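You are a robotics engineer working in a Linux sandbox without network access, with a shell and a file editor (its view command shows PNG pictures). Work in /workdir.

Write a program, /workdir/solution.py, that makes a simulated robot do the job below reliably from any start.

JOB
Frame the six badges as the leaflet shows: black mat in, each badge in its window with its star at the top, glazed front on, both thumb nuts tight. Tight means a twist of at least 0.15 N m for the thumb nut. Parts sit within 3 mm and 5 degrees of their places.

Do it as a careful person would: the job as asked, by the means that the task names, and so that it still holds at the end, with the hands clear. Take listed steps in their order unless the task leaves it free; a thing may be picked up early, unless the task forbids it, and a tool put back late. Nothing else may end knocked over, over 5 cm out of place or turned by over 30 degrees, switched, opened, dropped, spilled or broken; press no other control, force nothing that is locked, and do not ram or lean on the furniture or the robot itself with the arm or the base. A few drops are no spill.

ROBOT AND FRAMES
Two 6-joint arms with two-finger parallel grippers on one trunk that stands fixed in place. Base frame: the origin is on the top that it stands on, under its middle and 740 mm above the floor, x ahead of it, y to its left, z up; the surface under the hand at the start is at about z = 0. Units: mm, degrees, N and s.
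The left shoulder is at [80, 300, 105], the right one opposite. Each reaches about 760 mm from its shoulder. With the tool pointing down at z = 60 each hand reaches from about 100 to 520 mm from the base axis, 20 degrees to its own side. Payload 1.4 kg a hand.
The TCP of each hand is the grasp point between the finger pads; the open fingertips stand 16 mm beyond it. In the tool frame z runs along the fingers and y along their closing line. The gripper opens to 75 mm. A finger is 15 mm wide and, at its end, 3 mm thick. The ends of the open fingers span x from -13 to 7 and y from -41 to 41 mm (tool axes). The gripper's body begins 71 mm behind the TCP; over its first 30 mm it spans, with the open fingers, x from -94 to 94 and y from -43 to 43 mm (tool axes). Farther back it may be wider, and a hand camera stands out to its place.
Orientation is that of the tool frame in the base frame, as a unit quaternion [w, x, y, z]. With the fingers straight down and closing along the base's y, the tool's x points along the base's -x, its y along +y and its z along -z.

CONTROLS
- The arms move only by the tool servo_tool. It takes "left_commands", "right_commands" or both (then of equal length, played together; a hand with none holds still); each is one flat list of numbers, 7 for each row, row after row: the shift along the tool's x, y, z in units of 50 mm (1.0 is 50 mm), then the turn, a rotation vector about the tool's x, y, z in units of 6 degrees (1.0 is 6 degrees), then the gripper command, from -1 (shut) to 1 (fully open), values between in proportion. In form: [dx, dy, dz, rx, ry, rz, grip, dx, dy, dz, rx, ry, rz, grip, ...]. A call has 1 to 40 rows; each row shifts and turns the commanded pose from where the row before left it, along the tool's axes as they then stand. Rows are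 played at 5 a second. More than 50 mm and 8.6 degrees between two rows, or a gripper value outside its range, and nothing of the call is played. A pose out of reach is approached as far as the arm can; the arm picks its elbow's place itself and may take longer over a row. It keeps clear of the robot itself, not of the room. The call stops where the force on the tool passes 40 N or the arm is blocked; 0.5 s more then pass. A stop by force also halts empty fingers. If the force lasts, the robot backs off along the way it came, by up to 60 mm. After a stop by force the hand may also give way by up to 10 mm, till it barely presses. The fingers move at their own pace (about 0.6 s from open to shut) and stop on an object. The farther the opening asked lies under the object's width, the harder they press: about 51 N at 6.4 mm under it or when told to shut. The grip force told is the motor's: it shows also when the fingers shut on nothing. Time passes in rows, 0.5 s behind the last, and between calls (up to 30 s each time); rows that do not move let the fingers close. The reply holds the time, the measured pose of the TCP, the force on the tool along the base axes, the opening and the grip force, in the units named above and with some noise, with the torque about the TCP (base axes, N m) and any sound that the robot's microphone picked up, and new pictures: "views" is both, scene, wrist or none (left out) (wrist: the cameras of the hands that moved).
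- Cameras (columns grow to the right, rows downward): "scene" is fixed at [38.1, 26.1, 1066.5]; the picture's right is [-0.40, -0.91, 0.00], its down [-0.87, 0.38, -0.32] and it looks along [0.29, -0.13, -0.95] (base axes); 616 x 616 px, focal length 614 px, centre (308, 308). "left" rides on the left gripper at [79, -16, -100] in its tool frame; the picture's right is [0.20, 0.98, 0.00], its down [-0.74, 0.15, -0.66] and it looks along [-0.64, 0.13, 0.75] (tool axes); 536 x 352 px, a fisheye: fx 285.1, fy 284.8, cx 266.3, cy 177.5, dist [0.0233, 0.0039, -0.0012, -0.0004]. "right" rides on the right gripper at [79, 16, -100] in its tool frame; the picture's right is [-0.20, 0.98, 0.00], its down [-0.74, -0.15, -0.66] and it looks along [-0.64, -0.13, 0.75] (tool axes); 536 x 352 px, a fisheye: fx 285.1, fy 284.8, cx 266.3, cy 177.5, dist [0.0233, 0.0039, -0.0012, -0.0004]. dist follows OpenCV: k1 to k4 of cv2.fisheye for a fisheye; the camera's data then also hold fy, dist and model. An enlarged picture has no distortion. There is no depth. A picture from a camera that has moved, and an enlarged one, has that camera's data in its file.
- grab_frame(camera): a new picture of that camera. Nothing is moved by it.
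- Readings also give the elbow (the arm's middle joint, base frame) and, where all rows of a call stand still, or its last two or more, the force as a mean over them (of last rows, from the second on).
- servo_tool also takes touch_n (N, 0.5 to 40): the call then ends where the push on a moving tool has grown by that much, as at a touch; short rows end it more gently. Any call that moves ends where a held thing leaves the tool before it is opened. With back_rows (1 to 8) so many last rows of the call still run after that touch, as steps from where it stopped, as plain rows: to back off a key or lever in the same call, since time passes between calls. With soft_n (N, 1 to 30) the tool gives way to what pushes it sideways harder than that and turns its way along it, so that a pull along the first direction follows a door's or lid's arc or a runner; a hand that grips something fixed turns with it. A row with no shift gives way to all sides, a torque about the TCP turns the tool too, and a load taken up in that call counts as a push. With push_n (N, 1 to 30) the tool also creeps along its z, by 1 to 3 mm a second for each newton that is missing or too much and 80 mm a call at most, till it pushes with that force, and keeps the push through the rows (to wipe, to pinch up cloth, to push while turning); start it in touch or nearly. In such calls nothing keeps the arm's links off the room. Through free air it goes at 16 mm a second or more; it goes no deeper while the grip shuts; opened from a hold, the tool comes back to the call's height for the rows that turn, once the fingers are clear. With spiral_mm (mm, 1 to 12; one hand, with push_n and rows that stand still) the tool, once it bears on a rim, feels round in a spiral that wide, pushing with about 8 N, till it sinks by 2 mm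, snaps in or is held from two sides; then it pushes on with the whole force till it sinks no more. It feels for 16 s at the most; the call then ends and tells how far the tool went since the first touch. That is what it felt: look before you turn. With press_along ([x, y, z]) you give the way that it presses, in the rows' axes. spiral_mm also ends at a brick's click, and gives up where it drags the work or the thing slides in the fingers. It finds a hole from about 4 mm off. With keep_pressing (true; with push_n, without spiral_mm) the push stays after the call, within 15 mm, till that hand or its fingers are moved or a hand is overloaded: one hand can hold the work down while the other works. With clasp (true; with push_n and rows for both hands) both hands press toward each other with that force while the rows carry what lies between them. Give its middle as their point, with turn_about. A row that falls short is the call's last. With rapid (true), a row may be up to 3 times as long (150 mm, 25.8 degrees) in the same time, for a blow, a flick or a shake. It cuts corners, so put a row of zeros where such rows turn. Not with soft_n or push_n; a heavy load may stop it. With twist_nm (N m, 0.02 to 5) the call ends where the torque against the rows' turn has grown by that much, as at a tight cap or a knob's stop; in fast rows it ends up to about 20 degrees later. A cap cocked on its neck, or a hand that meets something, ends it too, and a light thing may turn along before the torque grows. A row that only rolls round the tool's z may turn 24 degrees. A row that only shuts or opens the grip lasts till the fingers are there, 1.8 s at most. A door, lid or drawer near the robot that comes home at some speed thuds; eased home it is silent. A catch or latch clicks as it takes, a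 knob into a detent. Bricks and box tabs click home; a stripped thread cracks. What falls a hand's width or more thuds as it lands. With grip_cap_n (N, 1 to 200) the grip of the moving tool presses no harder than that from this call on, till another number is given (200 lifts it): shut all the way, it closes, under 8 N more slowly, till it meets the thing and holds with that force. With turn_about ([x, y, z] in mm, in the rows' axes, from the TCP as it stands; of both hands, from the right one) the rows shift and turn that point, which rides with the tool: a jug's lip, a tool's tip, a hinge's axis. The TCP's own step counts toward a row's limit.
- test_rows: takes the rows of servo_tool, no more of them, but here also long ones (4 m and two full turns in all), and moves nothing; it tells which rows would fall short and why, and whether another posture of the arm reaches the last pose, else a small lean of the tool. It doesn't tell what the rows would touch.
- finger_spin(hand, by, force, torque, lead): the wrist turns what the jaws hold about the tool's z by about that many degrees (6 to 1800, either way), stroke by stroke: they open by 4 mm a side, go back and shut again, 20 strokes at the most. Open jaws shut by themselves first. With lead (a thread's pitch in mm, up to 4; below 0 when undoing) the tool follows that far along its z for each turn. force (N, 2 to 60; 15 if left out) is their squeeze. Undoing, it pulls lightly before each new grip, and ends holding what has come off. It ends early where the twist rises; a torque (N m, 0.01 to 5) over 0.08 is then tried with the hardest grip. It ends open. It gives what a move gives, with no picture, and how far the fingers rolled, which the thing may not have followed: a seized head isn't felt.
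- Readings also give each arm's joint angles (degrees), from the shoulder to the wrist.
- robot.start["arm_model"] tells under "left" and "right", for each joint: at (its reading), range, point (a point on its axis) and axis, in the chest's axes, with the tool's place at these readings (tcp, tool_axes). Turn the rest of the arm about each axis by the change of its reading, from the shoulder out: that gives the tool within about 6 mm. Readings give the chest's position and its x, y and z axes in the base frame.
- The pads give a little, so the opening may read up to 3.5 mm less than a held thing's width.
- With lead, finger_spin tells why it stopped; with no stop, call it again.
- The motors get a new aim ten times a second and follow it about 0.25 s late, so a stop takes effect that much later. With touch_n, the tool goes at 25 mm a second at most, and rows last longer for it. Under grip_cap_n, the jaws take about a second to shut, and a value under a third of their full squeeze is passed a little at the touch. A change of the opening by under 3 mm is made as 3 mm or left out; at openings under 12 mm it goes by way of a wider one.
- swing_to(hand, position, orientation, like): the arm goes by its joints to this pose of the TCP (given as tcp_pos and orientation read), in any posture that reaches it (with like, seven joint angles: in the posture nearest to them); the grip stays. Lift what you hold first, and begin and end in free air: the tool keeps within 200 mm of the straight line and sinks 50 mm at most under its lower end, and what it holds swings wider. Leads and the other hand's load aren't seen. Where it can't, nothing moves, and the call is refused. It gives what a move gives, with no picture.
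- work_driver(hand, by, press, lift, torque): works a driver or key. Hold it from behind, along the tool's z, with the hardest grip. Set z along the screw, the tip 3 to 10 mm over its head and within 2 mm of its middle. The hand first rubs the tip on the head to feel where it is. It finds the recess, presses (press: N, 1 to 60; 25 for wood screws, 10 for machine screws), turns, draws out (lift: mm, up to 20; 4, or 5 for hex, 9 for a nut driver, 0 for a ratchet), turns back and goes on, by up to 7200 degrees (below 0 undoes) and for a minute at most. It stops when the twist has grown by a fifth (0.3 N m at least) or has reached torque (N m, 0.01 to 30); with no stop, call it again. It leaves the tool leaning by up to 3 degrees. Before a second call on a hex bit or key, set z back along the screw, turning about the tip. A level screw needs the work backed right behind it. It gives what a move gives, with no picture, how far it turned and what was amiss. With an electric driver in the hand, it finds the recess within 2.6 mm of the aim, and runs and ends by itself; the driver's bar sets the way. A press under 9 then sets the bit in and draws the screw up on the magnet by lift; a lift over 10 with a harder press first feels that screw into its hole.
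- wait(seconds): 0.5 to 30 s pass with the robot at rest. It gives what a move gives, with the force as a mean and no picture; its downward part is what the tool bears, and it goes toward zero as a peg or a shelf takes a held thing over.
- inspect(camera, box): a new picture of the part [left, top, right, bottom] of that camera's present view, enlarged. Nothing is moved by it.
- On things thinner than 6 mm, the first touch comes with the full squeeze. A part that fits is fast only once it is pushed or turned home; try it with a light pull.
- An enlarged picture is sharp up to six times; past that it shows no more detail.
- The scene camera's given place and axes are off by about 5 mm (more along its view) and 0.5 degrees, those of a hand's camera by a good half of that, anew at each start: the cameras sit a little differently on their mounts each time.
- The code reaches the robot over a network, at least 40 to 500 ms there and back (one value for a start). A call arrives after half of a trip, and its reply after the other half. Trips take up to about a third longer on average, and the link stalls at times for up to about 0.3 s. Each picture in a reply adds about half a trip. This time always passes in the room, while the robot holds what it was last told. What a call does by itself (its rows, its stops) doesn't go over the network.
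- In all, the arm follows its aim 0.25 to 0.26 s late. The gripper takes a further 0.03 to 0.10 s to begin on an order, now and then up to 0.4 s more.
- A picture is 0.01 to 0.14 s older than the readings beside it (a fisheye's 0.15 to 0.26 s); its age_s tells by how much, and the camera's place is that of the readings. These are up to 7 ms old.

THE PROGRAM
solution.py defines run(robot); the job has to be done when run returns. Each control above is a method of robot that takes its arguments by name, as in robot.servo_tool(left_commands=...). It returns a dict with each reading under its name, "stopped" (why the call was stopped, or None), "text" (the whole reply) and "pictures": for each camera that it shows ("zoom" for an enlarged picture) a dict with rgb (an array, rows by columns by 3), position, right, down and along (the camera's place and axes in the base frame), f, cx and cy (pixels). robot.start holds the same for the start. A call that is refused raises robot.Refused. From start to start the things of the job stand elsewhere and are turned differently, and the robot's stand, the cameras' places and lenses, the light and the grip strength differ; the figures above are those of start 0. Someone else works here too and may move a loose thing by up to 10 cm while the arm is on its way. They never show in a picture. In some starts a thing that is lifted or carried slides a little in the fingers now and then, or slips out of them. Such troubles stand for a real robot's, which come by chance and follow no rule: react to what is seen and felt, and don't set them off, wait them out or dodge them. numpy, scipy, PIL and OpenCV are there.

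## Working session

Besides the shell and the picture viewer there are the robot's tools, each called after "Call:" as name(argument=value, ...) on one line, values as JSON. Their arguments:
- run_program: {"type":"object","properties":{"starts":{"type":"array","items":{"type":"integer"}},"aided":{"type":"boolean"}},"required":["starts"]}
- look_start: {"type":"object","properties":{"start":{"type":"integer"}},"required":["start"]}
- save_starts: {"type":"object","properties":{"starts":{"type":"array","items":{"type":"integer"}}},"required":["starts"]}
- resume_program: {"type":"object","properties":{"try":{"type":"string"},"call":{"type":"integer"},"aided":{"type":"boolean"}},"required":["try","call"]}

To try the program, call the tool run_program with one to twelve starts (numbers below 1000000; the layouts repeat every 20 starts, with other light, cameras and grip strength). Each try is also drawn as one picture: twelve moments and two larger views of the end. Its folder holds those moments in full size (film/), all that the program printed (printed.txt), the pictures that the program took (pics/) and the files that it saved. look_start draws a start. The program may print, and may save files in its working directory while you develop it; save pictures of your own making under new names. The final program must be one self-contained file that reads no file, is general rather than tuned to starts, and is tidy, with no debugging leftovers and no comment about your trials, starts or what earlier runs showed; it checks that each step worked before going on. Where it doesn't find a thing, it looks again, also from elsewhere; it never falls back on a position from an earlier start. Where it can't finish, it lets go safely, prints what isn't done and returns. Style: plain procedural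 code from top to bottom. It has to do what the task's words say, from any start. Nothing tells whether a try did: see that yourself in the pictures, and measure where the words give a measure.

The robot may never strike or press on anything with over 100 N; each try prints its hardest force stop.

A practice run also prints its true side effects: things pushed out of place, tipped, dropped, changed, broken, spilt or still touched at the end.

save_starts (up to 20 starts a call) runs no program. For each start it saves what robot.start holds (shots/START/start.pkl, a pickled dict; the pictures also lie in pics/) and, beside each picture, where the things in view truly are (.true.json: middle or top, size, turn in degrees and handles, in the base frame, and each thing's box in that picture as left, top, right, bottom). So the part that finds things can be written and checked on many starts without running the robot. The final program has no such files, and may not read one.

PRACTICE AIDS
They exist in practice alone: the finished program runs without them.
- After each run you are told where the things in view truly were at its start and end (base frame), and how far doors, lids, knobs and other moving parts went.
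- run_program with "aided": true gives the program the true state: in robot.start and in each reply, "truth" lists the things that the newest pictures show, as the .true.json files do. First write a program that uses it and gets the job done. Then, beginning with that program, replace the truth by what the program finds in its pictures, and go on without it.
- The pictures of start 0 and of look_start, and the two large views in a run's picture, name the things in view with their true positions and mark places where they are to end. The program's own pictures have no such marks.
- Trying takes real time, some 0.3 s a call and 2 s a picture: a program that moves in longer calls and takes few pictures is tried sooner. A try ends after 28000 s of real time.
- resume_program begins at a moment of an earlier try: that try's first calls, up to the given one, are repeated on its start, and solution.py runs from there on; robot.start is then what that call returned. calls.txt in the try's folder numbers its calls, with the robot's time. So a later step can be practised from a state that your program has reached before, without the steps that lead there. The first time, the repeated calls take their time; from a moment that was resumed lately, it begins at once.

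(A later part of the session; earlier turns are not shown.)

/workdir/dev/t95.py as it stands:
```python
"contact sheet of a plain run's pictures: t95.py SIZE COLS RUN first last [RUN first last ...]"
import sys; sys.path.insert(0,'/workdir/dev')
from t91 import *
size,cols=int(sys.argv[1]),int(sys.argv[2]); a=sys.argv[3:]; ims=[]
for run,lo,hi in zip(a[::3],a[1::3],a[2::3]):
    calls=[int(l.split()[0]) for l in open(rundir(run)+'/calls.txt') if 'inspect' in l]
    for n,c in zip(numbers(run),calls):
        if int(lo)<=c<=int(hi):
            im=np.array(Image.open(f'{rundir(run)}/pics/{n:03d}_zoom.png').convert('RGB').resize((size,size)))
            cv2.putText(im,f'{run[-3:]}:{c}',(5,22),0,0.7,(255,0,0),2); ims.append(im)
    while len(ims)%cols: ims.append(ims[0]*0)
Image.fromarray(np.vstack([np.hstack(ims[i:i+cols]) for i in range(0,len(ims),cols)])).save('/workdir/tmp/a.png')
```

Call:
run_program(starts=[276,277,278,279,280,281,282,283,284,285,286,287])

```text
start 276: the program ran to its end; ended at 1364 s after 557 calls; force stops 0; side effects: none; picture: runs/063_start276/film.png
truly, at the start (base frame, mm): window mat middle [459.0, -202.0, 21.0], turned -90.0 degrees; glazed front middle [439.0, 318.0, 27.0], turned -90.0 degrees; red souvenir badge middle [275.0, -202.0, 20.0], turned -55.0 degrees; yellow souvenir badge middle [345.0, -272.0, 20.0], turned -140.0 degrees; green souvenir badge middle [275.0, -132.0, 20.0], turned -70.0 degrees; blue souvenir badge middle [345.0, -132.0, 20.0], turned -115.0 degrees; purple souvenir badge middle [275.0, -272.0, 20.0], turned -30.0 degrees; orange souvenir badge middle [345.0, -202.0, 20.0], turned -130.0 degrees; thumb nut middle [292.0, 275.0, 16.0], turned -90.0 degrees; thumb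 nut middle [292.0, 355.0, 16.0], turned -90.0 degrees; badge frame work board middle [387.0, 60.0, 10.0], turned -90.0 degrees; shadow box middle [342.0, 60.0, 30.0], turned -90.0 degrees; badge frame leaflet middle [642.0, 60.0, 133.0], turned -90.0 degrees
truly, at the end (base frame, mm): window mat middle [342.0, 59.0, 17.0], turned -91.0 degrees; glazed front middle [342.0, 59.0, 34.0], turned -91.0 degrees; red souvenir badge middle [372.0, 120.0, 19.0], turned -91.0 degrees; yellow souvenir badge middle [373.0, 58.0, 19.0], turned -91.0 degrees; green souvenir badge middle [371.0, -3.0, 19.0], turned -91.0 degrees; blue souvenir badge middle [311.0, 119.0, 19.0], turned -90.0 degrees; purple souvenir badge middle [310.0, 59.0, 19.0], turned -91.0 degrees; orange souvenir badge middle [309.0, -2.0, 19.0], turned -91.0 degrees; thumb nut middle [343.0, 164.0, 49.0], turned -17.0 degrees; thumb nut middle [341.0, -46.0, 49.0], turned -115.0 degrees; shadow box middle [342.0, 59.0, 30.0], turned -91.0 degrees; badge frame work board middle [387.0, 60.0, 10.0], turned -90.0 degrees
The badges are framed.

start 277: the program ran to its end; ended at 1614 s after 628 calls; force stops 0; side effects: none; picture: runs/063_start277/film.png
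truly, at the start (base frame, mm): window mat middle [459.0, -202.0, 21.0], turned -90.0 degrees; glazed front middle [439.0, 318.0, 27.0], turned -90.0 degrees; red souvenir badge middle [275.0, -202.0, 20.0], turned -55.0 degrees; yellow souvenir badge middle [345.0, -272.0, 20.0], turned -140.0 degrees; green souvenir badge middle [275.0, -132.0, 20.0], turned -70.0 degrees; blue souvenir badge middle [345.0, -132.0, 20.0], turned -115.0 degrees; purple souvenir badge middle [275.0, -272.0, 20.0], turned -30.0 degrees; orange souvenir badge middle [345.0, -202.0, 20.0], turned -130.0 degrees; thumb nut middle [292.0, 275.0, 16.0], turned -90.0 degrees; thumb nut middle [292.0, 355.0, 16.0], turned -90.0 degrees; badge frame work board middle [387.0, 60.0, 10.0], turned -90.0 degrees; shadow box middle [342.0, 60.0, 30.0], turned -90.0 degrees; badge frame leaflet middle [642.0, 60.0, 133.0], turned -90.0 degrees
truly, at the end (base frame, mm): window mat middle [342.0, 60.0, 17.0], turned -90.0 degrees; glazed front middle [343.0, 60.0, 34.0], turned -90.0 degrees; red souvenir badge middle [374.0, 121.0, 19.0], turned -92.0 degrees; green souvenir badge middle [373.0, -3.0, 19.0], turned -91.0 degrees; blue souvenir badge middle [311.0, 120.0, 19.0], turned -91.0 degrees; purple souvenir badge middle [311.0, 59.0, 19.0], turned -90.0 degrees; orange souvenir badge middle [311.0, -2.0, 19.0], turned -89.0 degrees; thumb nut middle [341.0, -46.0, 49.0], turned -75.0 degrees; thumb nut middle [343.0, 164.0, 49.0], turned -32.0 degrees; shadow box middle [342.0, 59.0, 30.0], turned -90.0 degrees; badge frame work board middle [387.0, 60.0, 10.0], turned -90.0 degrees
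The badges are framed.

start 278: the program ran to its end; ended at 1623 s after 646 calls; force stops 0; side effects: none; picture: runs/063_start278/film.png
truly, at the start (base frame, mm): window mat middle [459.0, -202.0, 21.0], turned -90.0 degrees; glazed front middle [439.0, 318.0, 27.0], turned -90.0 degrees; red souvenir badge middle [275.0, -202.0, 20.0], turned -55.0 degrees; yellow souvenir badge middle [345.0, -272.0, 20.0], turned -140.0 degrees; green souvenir badge middle [275.0, -132.0, 20.0], turned -70.0 degrees; blue souvenir badge middle [345.0, -132.0, 20.0], turned -115.0 degrees; purple souvenir badge middle [275.0, -272.0, 20.0], turned -30.0 degrees; orange souvenir badge middle [345.0, -202.0, 20.0], turned -130.0 degrees; thumb nut middle [292.0, 275.0, 16.0], turned -90.0 degrees; thumb nut middle [292.0, 355.0, 16.0], turned -90.0 degrees; badge frame work board middle [387.0, 60.0, 10.0], turned -90.0 degrees; shadow box middle [342.0, 60.0, 30.0], turned -90.0 degrees; badge frame leaflet middle [642.0, 60.0, 133.0], turned -90.0 degrees
truly, at the end (base frame, mm): window mat middle [342.0, 60.0, 17.0], turned -90.0 degrees; glazed front middle [342.0, 61.0, 34.0], turned -90.0 degrees; red souvenir badge middle [372.0, 120.0, 19.0], turned -93.0 degrees; yellow souvenir badge middle [372.0, 59.0, 19.0], turned -91.0 degrees; green souvenir badge middle [372.0, -2.0, 19.0], turned -90.0 degrees; blue souvenir badge middle [312.0, 122.0, 19.0], turned -91.0 degrees; purple souvenir badge middle [311.0, 59.0, 19.0], turned -91.0 degrees; orange souvenir badge middle [310.0, -2.0, 19.0], turned -92.0 degrees; thumb nut middle [340.0, -45.0, 49.0], turned -138.0 degrees; thumb nut middle [343.0, 165.0, 49.0], turned 62.0 degrees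; shadow box middle [342.0, 60.0, 30.0], turned -91.0 degrees; badge frame work board middle [387.0, 60.0, 10.0], turned -90.0 degrees
Trouble: the left nut is not on its stud.
The badges are framed.

start 279: the program ran to its end; ended at 1427 s after 565 calls; force stops 0; side effects: none; picture: runs/063_start279/film.png
truly, at the start (base frame, mm): window mat middle [459.0, -202.0, 21.0], turned -90.0 degrees; glazed front middle [439.0, 318.0, 27.0], turned -90.0 degrees; red souvenir badge middle [275.0, -202.0, 20.0], turned -55.0 degrees; yellow souvenir badge middle [345.0, -272.0, 20.0], turned -140.0 degrees; green souvenir badge middle [275.0, -132.0, 20.0], turned -70.0 degrees; blue souvenir badge middle [345.0, -132.0, 20.0], turned -115.0 degrees; purple souvenir badge middle [275.0, -272.0, 20.0], turned -30.0 degrees; orange souvenir badge middle [345.0, -202.0, 20.0], turned -130.0 degrees; thumb nut middle [292.0, 275.0, 16.0], turned -90.0 degrees; thumb nut middle [292.0, 355.0, 16.0], turned -90.0 degrees; badge frame work board middle [387.0, 60.0, 10.0], turned -90.0 degrees; shadow box middle [342.0, 60.0, 30.0], turned -90.0 degrees; badge frame leaflet middle [642.0, 60.0, 133.0], turned -90.0 degrees
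truly, at the end (base frame, mm): window mat middle [342.0, 59.0, 17.0], turned -91.0 degrees; glazed front middle [342.0, 59.0, 34.0], turned -91.0 degrees; red souvenir badge middle [373.0, 120.0, 19.0], turned -91.0 degrees; yellow souvenir badge middle [373.0, 59.0, 19.0], turned -91.0 degrees; green souvenir badge middle [372.0, -2.0, 19.0], turned -91.0 degrees; blue souvenir badge middle [312.0, 121.0, 19.0], turned -91.0 degrees; purple souvenir badge middle [310.0, 59.0, 19.0], turned -91.0 degrees; orange souvenir badge middle [311.0, -1.0, 19.0], turned -91.0 degrees; thumb nut middle [341.0, -45.0, 49.0], turned -74.0 degrees; thumb nut middle [343.0, 165.0, 49.0], turned -35.0 degrees; shadow box middle [342.0, 60.0, 30.0], turned -91.0 degrees; badge frame work board middle [387.0, 59.0, 10.0], turned -90.0 degrees
The badges are framed.

start 280: the program ran to its end; ended at 1142 s after 530 calls; force stops 0; side effects: none; picture: runs/063_start280/film.png
truly, at the start (base frame, mm): window mat middle [459.0, -252.0, 21.0], turned -90.0 degrees; glazed front middle [439.0, 268.0, 27.0], turned -90.0 degrees; red souvenir badge middle [275.0, -252.0, 20.0], turned -55.0 degrees; yellow souvenir badge middle [345.0, -322.0, 20.0], turned -140.0 degrees; green souvenir badge middle [275.0, -182.0, 20.0], turned -70.0 degrees; blue souvenir badge middle [345.0, -182.0, 20.0], turned -115.0 degrees; purple souvenir badge middle [275.0, -322.0, 20.0], turned -30.0 degrees; orange souvenir badge middle [345.0, -252.0, 20.0], turned -130.0 degrees; thumb nut middle [292.0, 225.0, 16.0], turned -90.0 degrees; thumb nut middle [292.0, 305.0, 16.0], turned -90.0 degrees; badge frame work board middle [387.0, 10.0, 10.0], turned -90.0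 degrees; shadow box middle [342.0, 10.0, 30.0], turned -90.0 degrees; badge frame leaflet middle [647.0, 21.0, 133.0], turned -89.0 degrees
truly, at the end (base frame, mm): window mat middle [342.0, 10.0, 17.0], turned -91.0 degrees; glazed front middle [342.0, 9.0, 34.0], turned -91.0 degrees; red souvenir badge middle [374.0, 70.0, 19.0], turned -91.0 degrees; yellow souvenir badge middle [372.0, 9.0, 19.0], turned -91.0 degrees; green souvenir badge middle [372.0, -52.0, 19.0], turned -90.0 degrees; blue souvenir badge middle [312.0, 72.0, 19.0], turned -91.0 degrees; purple souvenir badge middle [310.0, 11.0, 19.0], turned -91.0 degrees; orange souvenir badge middle [310.0, -50.0, 19.0], turned -91.0 degrees; thumb nut middle [343.0, 115.0, 49.0], turned -11.0 degrees; thumb nut middle [340.0, -95.0, 49.0], turned -96.0 degrees; shadow box middle [342.0, 10.0, 30.0], turned -91.0 degrees; badge frame work board middle [387.0, 10.0, 10.0], turned -90.0 degrees
The badges are framed.

start 281: the program ran to its end; ended at 1175 s after 539 calls; force stops 0; side effects: none; picture: runs/063_start281/film.png
truly, at the start (base frame, mm): window mat middle [409.0, -252.0, 21.0], turned -90.0 degrees; glazed front middle [389.0, 268.0, 27.0], turned -90.0 degrees; red souvenir badge middle [225.0, -252.0, 20.0], turned -55.0 degrees; yellow souvenir badge middle [295.0, -322.0, 20.0], turned -140.0 degrees; green souvenir badge middle [225.0, -182.0, 20.0], turned -70.0 degrees; blue souvenir badge middle [295.0, -182.0, 20.0], turned -115.0 degrees; purple souvenir badge middle [225.0, -322.0, 20.0], turned -30.0 degrees; orange souvenir badge middle [295.0, -252.0, 20.0], turned -130.0 degrees; thumb nut middle [242.0, 225.0, 16.0], turned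 -90.0 degrees; thumb nut middle [242.0, 305.0, 16.0], turned -90.0 degrees; badge frame work board middle [337.0, 10.0, 10.0], turned -90.0 degrees; shadow box middle [292.0, 10.0, 30.0], turned -90.0 degrees; badge frame leaflet middle [597.0, 37.0, 133.0], turned -91.0 degrees
truly, at the end (base frame, mm): window mat middle [292.0, 10.0, 17.0], turned -91.0 degrees; glazed front middle [292.0, 9.0, 34.0], turned -91.0 degrees; red souvenir badge middle [323.0, 71.0, 19.0], turned -91.0 degrees; yellow souvenir badge middle [322.0, 10.0, 19.0], turned -91.0 degrees; green souvenir badge middle [322.0, -52.0, 19.0], turned -91.0 degrees; blue souvenir badge middle [262.0, 71.0, 19.0], turned -91.0 degrees; purple souvenir badge middle [261.0, 10.0, 19.0], turned -91.0 degrees; orange souvenir badge middle [260.0, -51.0, 19.0], turned -91.0 degrees; thumb nut middle [291.0, -95.0, 49.0], turned -80.0 degrees; thumb nut middle [293.0, 115.0, 49.0], turned -41.0 degrees; shadow box middle [292.0, 10.0, 30.0], turned -91.0 degrees; badge frame work board middle [337.0, 10.0, 10.0], turned -90.0 degrees
The badges are framed.

start 282: the program ran to its end; ended at 1383 s after 593 calls; force stops 0; side effects: none; picture: runs/063_start282/film.png
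truly, at the start (base frame, mm): window mat middle [459.0, -202.0, 21.0], turned -90.0 degrees; glazed front middle [439.0, 318.0, 27.0], turned -90.0 degrees; red souvenir badge middle [275.0, -202.0, 20.0], turned -55.0 degrees; yellow souvenir badge middle [345.0, -272.0, 20.0], turned -140.0 degrees; green souvenir badge middle [275.0, -132.0, 20.0], turned -70.0 degrees; blue souvenir badge middle [345.0, -132.0, 20.0], turned -115.0 degrees; purple souvenir badge middle [275.0, -272.0, 20.0], turned -30.0 degrees; orange souvenir badge middle [345.0, -202.0, 20.0], turned -130.0 degrees; thumb nut middle [292.0, 275.0, 16.0], turned -90.0 degrees; thumb nut middle [292.0, 355.0, 16.0], turned -90.0 degrees; badge frame work board middle [387.0, 60.0, 10.0], turned -90.0 degrees; shadow box middle [342.0, 60.0, 30.0], turned -90.0 degrees; badge frame leaflet middle [649.0, 7.0, 133.0], turned -90.0 degrees
truly, at the end (base frame, mm): window mat middle [343.0, 59.0, 17.0], turned -90.0 degrees; glazed front middle [343.0, 59.0, 34.0], turned -90.0 degrees; red souvenir badge middle [374.0, 119.0, 19.0], turned -91.0 degrees; yellow souvenir badge middle [373.0, 58.0, 19.0], turned -90.0 degrees; green souvenir badge middle [374.0, -2.0, 19.0], turned -91.0 degrees; blue souvenir badge middle [313.0, 121.0, 19.0], turned -91.0 degrees; purple souvenir badge middle [311.0, 59.0, 19.0], turned -90.0 degrees; orange souvenir badge middle [311.0, -3.0, 19.0], turned -92.0 degrees; thumb nut middle [343.0, 164.0, 49.0], turned -7.0 degrees; thumb nut middle [341.0, -46.0, 49.0], turned -107.0 degrees; shadow box middle [342.0, 59.0, 30.0], turned -90.0 degrees; badge frame work board middle [387.0, 59.0, 10.0], turned -90.0 degrees
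The badges are framed.

start 283: the program ran to its end; ended at 1484 s after 639 calls; force stops 0; side effects: none; picture: runs/063_start283/film.png
truly, at the start (base frame, mm): window mat middle [459.0, -102.0, 21.0], turned -90.0 degrees; glazed front middle [439.0, 418.0, 27.0], turned -90.0 degrees; red souvenir badge middle [275.0, -102.0, 20.0], turned -55.0 degrees; yellow souvenir badge middle [345.0, -172.0, 20.0], turned -140.0 degrees; green souvenir badge middle [275.0, -32.0, 20.0], turned -70.0 degrees; blue souvenir badge middle [345.0, -32.0, 20.0], turned -115.0 degrees; purple souvenir badge middle [275.0, -172.0, 20.0], turned -30.0 degrees; orange souvenir badge middle [345.0, -102.0, 20.0], turned -130.0 degrees; thumb nut middle [292.0, 375.0, 16.0], turned -90.0 degrees; thumb nut middle [292.0, 455.0, 16.0], turned -90.0 degrees; badge frame work board middle [387.0, 160.0, 10.0], turned -90.0 degrees; shadow box middle [342.0, 160.0, 30.0], turned -90.0 degrees; badge frame leaflet middle [644.0, 150.0, 133.0], turned -91.0 degrees
truly, at the end (base frame, mm): window mat middle [341.0, 160.0, 17.0], turned -91.0 degrees; glazed front middle [342.0, 160.0, 34.0], turned -91.0 degrees; red souvenir badge middle [373.0, 219.0, 19.0], turned -91.0 degrees; yellow souvenir badge middle [372.0, 159.0, 19.0], turned -91.0 degrees; green souvenir badge middle [372.0, 98.0, 19.0], turned -91.0 degrees; blue souvenir badge middle [311.0, 221.0, 19.0], turned -92.0 degrees; purple souvenir badge middle [309.0, 160.0, 19.0], turned -91.0 degrees; orange souvenir badge middle [309.0, 99.0, 19.0], turned -89.0 degrees; thumb nut middle [340.0, 55.0, 49.0], turned -40.0 degrees; thumb nut middle [343.0, 265.0, 49.0], turned -33.0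 degrees; shadow box middle [342.0, 160.0, 30.0], turned -91.0 degrees; badge frame work board middle [387.0, 160.0, 10.0], turned -90.0 degrees; badge frame leaflet middle [644.0, 150.0, 133.0], turned -91.0 degrees
The badges are framed.

start 284: the program ran to its end; ended at 1454 s after 591 calls; force stops 0; side effects: none; picture: runs/063_start284/film.png
truly, at the start (base frame, mm): window mat middle [459.0, -202.0, 21.0], turned -90.0 degrees; glazed front middle [439.0, 318.0, 27.0], turned -90.0 degrees; red souvenir badge middle [275.0, -202.0, 20.0], turned -55.0 degrees; yellow souvenir badge middle [345.0, -272.0, 20.0], turned -140.0 degrees; green souvenir badge middle [275.0, -132.0, 20.0], turned -70.0 degrees; blue souvenir badge middle [345.0, -132.0, 20.0], turned -115.0 degrees; purple souvenir badge middle [275.0, -272.0, 20.0], turned -30.0 degrees; orange souvenir badge middle [345.0, -202.0, 20.0], turned -130.0 degrees; thumb nut middle [292.0, 275.0, 16.0], turned -90.0 degrees; thumb nut middle [292.0, 355.0, 16.0], turned -90.0 degrees; badge frame work board middle [387.0, 60.0, 10.0], turned -90.0 degrees; shadow box middle [342.0, 60.0, 30.0], turned -90.0 degrees; badge frame leaflet middle [642.0, 28.0, 133.0], turned -90.0 degrees
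truly, at the end (base frame, mm): window mat middle [342.0, 59.0, 17.0], turned -91.0 degrees; glazed front middle [343.0, 59.0, 34.0], turned -91.0 degrees; red souvenir badge middle [374.0, 119.0, 19.0], turned -91.0 degrees; yellow souvenir badge middle [374.0, 58.0, 19.0], turned -91.0 degrees; green souvenir badge middle [373.0, -3.0, 19.0], turned -91.0 degrees; blue souvenir badge middle [312.0, 120.0, 19.0], turned -91.0 degrees; purple souvenir badge middle [311.0, 59.0, 19.0], turned -91.0 degrees; orange souvenir badge middle [310.0, -2.0, 19.0], turned -91.0 degrees; thumb nut middle [341.0, -45.0, 49.0], turned -76.0 degrees; thumb nut middle [343.0, 165.0, 49.0], turned -34.0 degrees; shadow box middle [342.0, 60.0, 30.0], turned -91.0 degrees; badge frame work board middle [387.0, 60.0, 10.0], turned -90.0 degrees
Trouble: a move was stopped: stopped in row 5 (right hand): the held thing left the tool; the commanded pose is now the measured one.
The badges are framed.

start 285: the program ran to its end; ended at 1389 s after 566 calls; force stops 0; side effects: none; picture: runs/063_start285/film.png
truly, at the start (base frame, mm): window mat middle [459.0, -102.0, 21.0], turned -90.0 degrees; glazed front middle [439.0, 418.0, 27.0], turned -90.0 degrees; red souvenir badge middle [275.0, -102.0, 20.0], turned -55.0 degrees; yellow souvenir badge middle [345.0, -172.0, 20.0], turned -140.0 degrees; green souvenir badge middle [275.0, -32.0, 20.0], turned -70.0 degrees; blue souvenir badge middle [345.0, -32.0, 20.0], turned -115.0 degrees; purple souvenir badge middle [275.0, -172.0, 20.0], turned -30.0 degrees; orange souvenir badge middle [345.0, -102.0, 20.0], turned -130.0 degrees; thumb nut middle [292.0, 375.0, 16.0], turned -90.0 degrees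; thumb nut middle [292.0, 455.0, 16.0], turned -90.0 degrees; badge frame work board middle [387.0, 160.0, 10.0], turned -90.0 degrees; shadow box middle [342.0, 160.0, 30.0], turned -90.0 degrees; badge frame leaflet middle [642.0, 160.0, 133.0], turned -90.0 degrees
truly, at the end (base frame, mm): window mat middle [342.0, 159.0, 17.0], turned -91.0 degrees; glazed front middle [342.0, 159.0, 34.0], turned -91.0 degrees; red souvenir badge middle [373.0, 220.0, 19.0], turned -92.0 degrees; yellow souvenir badge middle [372.0, 159.0, 19.0], turned -91.0 degrees; green souvenir badge middle [373.0, 97.0, 19.0], turned -91.0 degrees; blue souvenir badge middle [311.0, 221.0, 19.0], turned -91.0 degrees; purple souvenir badge middle [311.0, 161.0, 19.0], turned -90.0 degrees; orange souvenir badge middle [310.0, 99.0, 19.0], turned -90.0 degrees; thumb nut middle [340.0, 54.0, 49.0], turned -38.0 degrees; thumb nut middle [343.0, 264.0, 49.0], turned -31.0 degrees; shadow box middle [342.0, 159.0, 30.0], turned -91.0 degrees; badge frame work board middle [387.0, 160.0, 10.0], turned -90.0 degrees; badge frame leaflet middle [642.0, 160.0, 133.0], turned -90.0 degrees
The badges are framed.

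start 286: the program ran to its end; ended at 1413 s after 595 calls; force stops 0; side effects: none; picture: runs/063_start286/film.png
truly, at the start (base frame, mm): window mat middle [459.0, -252.0, 21.0], turned -90.0 degrees; glazed front middle [439.0, 268.0, 27.0], turned -90.0 degrees; red souvenir badge middle [275.0, -252.0, 20.0], turned -55.0 degrees; yellow souvenir badge middle [345.0, -322.0, 20.0], turned -140.0 degrees; green souvenir badge middle [275.0, -182.0, 20.0], turned -70.0 degrees; blue souvenir badge middle [345.0, -182.0, 20.0], turned -115.0 degrees; purple souvenir badge middle [275.0, -322.0, 20.0], turned -30.0 degrees; orange souvenir badge middle [345.0, -252.0, 20.0], turned -130.0 degrees; thumb nut middle [292.0, 225.0, 16.0], turned -90.0 degrees; thumb nut middle [292.0, 305.0, 16.0], turned -90.0 degrees; badge frame work board middle [387.0, 10.0, 10.0], turned -90.0 degrees; shadow box middle [342.0, 10.0, 30.0], turned -90.0 degrees; badge frame leaflet middle [642.0, 10.0, 133.0], turned -90.0 degrees
truly, at the end (base frame, mm): window mat middle [342.0, 10.0, 17.0], turned -91.0 degrees; glazed front middle [341.0, 10.0, 34.0], turned -91.0 degrees; red souvenir badge middle [373.0, 71.0, 19.0], turned -90.0 degrees; yellow souvenir badge middle [373.0, 9.0, 19.0], turned -91.0 degrees; green souvenir badge middle [372.0, -51.0, 19.0], turned -92.0 degrees; blue souvenir badge middle [312.0, 72.0, 19.0], turned -92.0 degrees; purple souvenir badge middle [311.0, 10.0, 19.0], turned -91.0 degrees; orange souvenir badge middle [310.0, -51.0, 19.0], turned -90.0 degrees; thumb nut middle [340.0, -96.0, 49.0], turned -45.0 degrees; thumb nut middle [343.0, 114.0, 49.0], turned -34.0 degrees; shadow box middle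 [342.0, 9.0, 30.0], turned -91.0 degrees; badge frame work board middle [387.0, 10.0, 10.0], turned -90.0 degrees
Trouble: a move was stopped: stopped in row 21 (right hand): the held thing left the tool; the commanded pose is now the measured one.
Trouble: a move was stopped: stopped in row 5 (right hand): the held thing left the tool; the commanded pose is now the measured one.
The badges are framed.

start 287: the program ran to its end; ended at 1207 s after 540 calls; force stops 0; side effects: none; picture: runs/063_start287/film.png
truly, at the start (base frame, mm): window mat middle [409.0, -202.0, 21.0], turned -90.0 degrees; glazed front middle [389.0, 318.0, 27.0], turned -90.0 degrees; red souvenir badge middle [225.0, -202.0, 20.0], turned -55.0 degrees; yellow souvenir badge middle [295.0, -272.0, 20.0], turned -140.0 degrees; green souvenir badge middle [225.0, -132.0, 20.0], turned -70.0 degrees; blue souvenir badge middle [295.0, -132.0, 20.0], turned -115.0 degrees; purple souvenir badge middle [225.0, -272.0, 20.0], turned -30.0 degrees; orange souvenir badge middle [295.0, -202.0, 20.0], turned -130.0 degrees; thumb nut middle [242.0, 275.0, 16.0], turned -90.0 degrees; thumb nut middle [242.0, 355.0, 16.0], turned -90.0 degrees; badge frame work board middle [337.0, 60.0, 10.0], turned -90.0 degrees; shadow box middle [292.0, 60.0, 30.0], turned -90.0 degrees; badge frame leaflet middle [592.0, 60.0, 133.0], turned -90.0 degrees
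truly, at the end (base frame, mm): window mat middle [293.0, 60.0, 17.0], turned -91.0 degrees; glazed front middle [293.0, 59.0, 34.0], turned -91.0 degrees; red souvenir badge middle [324.0, 121.0, 19.0], turned -91.0 degrees; yellow souvenir badge middle [324.0, 60.0, 19.0], turned -91.0 degrees; green souvenir badge middle [323.0, -1.0, 19.0], turned -91.0 degrees; blue souvenir badge middle [263.0, 121.0, 19.0], turned -91.0 degrees; purple souvenir badge middle [261.0, 59.0, 19.0], turned -89.0 degrees; thumb nut middle [291.0, -46.0, 49.0], turned -71.0 degrees; thumb nut middle [293.0, 164.0, 49.0], turned -42.0 degrees; shadow box middle [292.0, 59.0, 30.0], turned -91.0 degrees; badge frame work board middle [337.0, 60.0, 10.0], turned -90.0 degrees
The badges are framed.
```

```bash
cd /workdir; python3 dev/t92.py 063_start277 342,60 615 628; python3 dev/t92.py 063_start287 292,60 527 540; for s in $(seq 276 287); do echo -n "$s waits: "; grep wait runs/063_start$s/calls.txt | awk '{printf "%s(%s) ",$1,$2}'; echo; done; w=$(grep wait runs/063_start278/calls.txt | head -n -1 | tail -1 | awk '{print $1}'); python3 dev/t95.py 240 7 063_start277 618 628 063_start287 530 540 063_start278 $((w-12)) $((w+18)); cmp solution.py tmp/final_062.py && echo same
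```

```text
684 620 q 0.84 gre  -1.7 yel  -0.7 red  -1.4 ora   0.9 pur   0.5 blu  -0.0
588 532 q 0.82 gre  -0.6 yel  -0.1 red   0.3 ora  -1.2 pur   2.1 blu  -0.3
276 waits: 116(261.6) 556(1358.0) 
277 waits: 208(510.4) 252(612.3) 296(708.3) 627(1607.8) 
278 waits: 78(194.5) 325(748.3) 645(1617.3) 
279 waits: 564(1420.8) 
280 waits: 529(1135.9) 
281 waits: 538(1168.7) 
282 waits: 195(418.5) 259(552.4) 592(1377.3) 
283 waits: 267(602.1) 295(649.2) 638(1479.0) 
284 waits: 105(241.9) 216(498.2) 590(1447.7) 
285 waits: 265(626.4) 565(1384.0) 
286 waits: 128(282.1) 241(510.5) 361(780.1) 594(1405.9) 
287 waits: 539(1201.8) 
same
```

View /workdir/tmp/a.png

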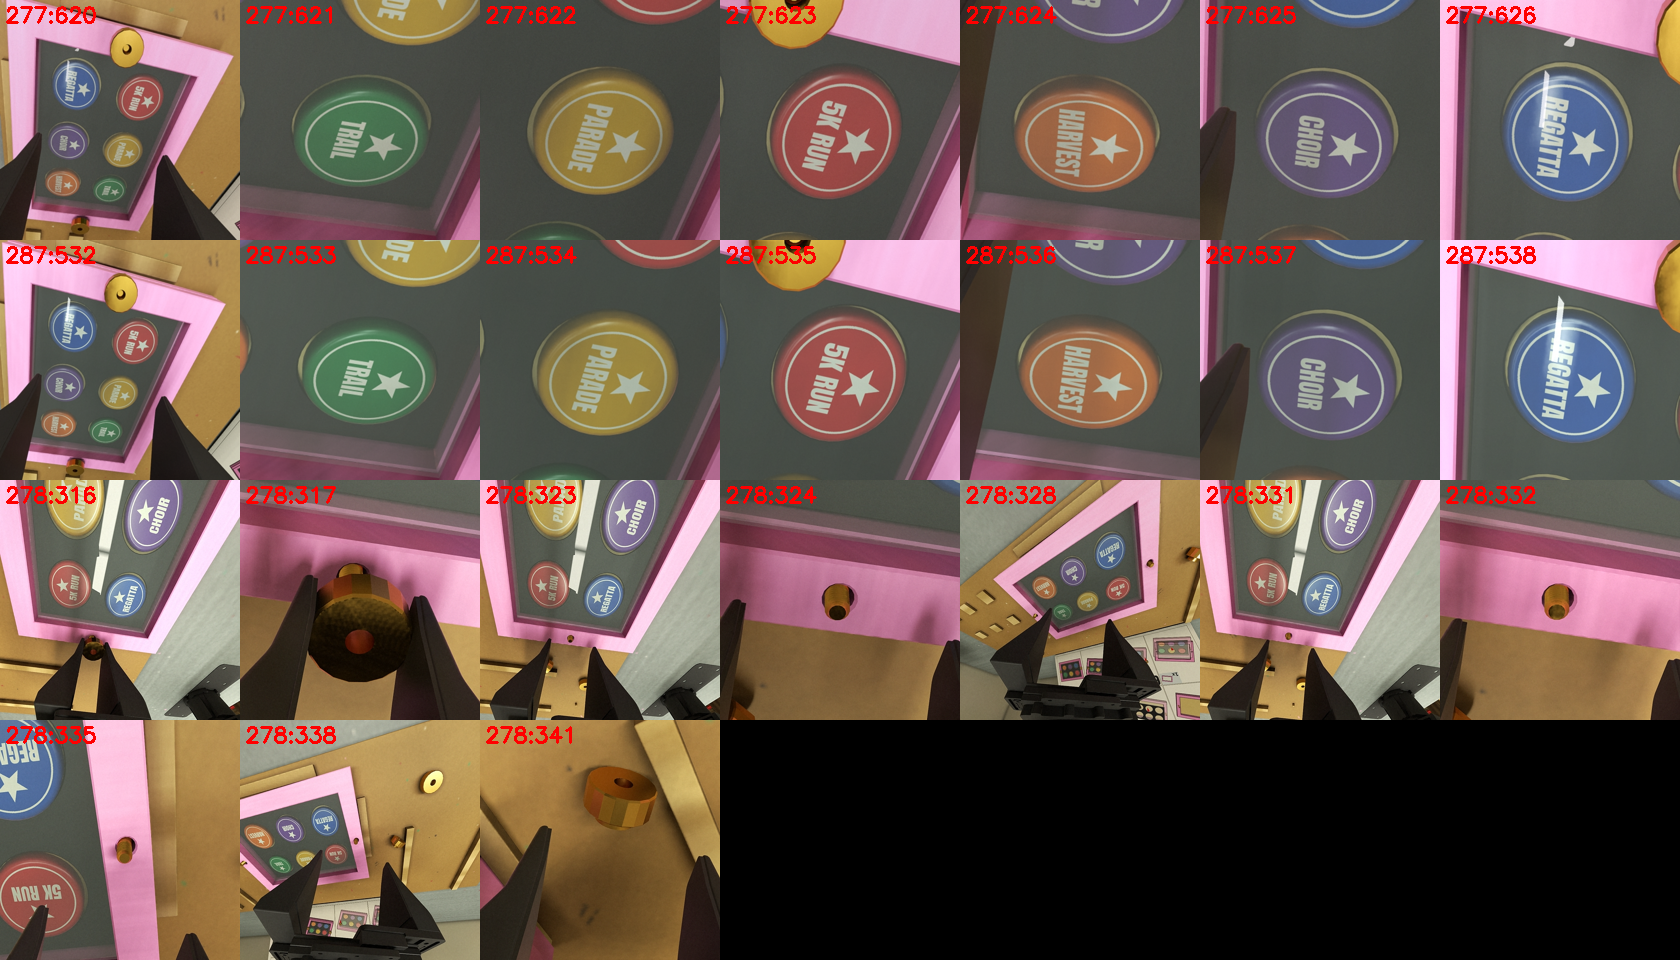

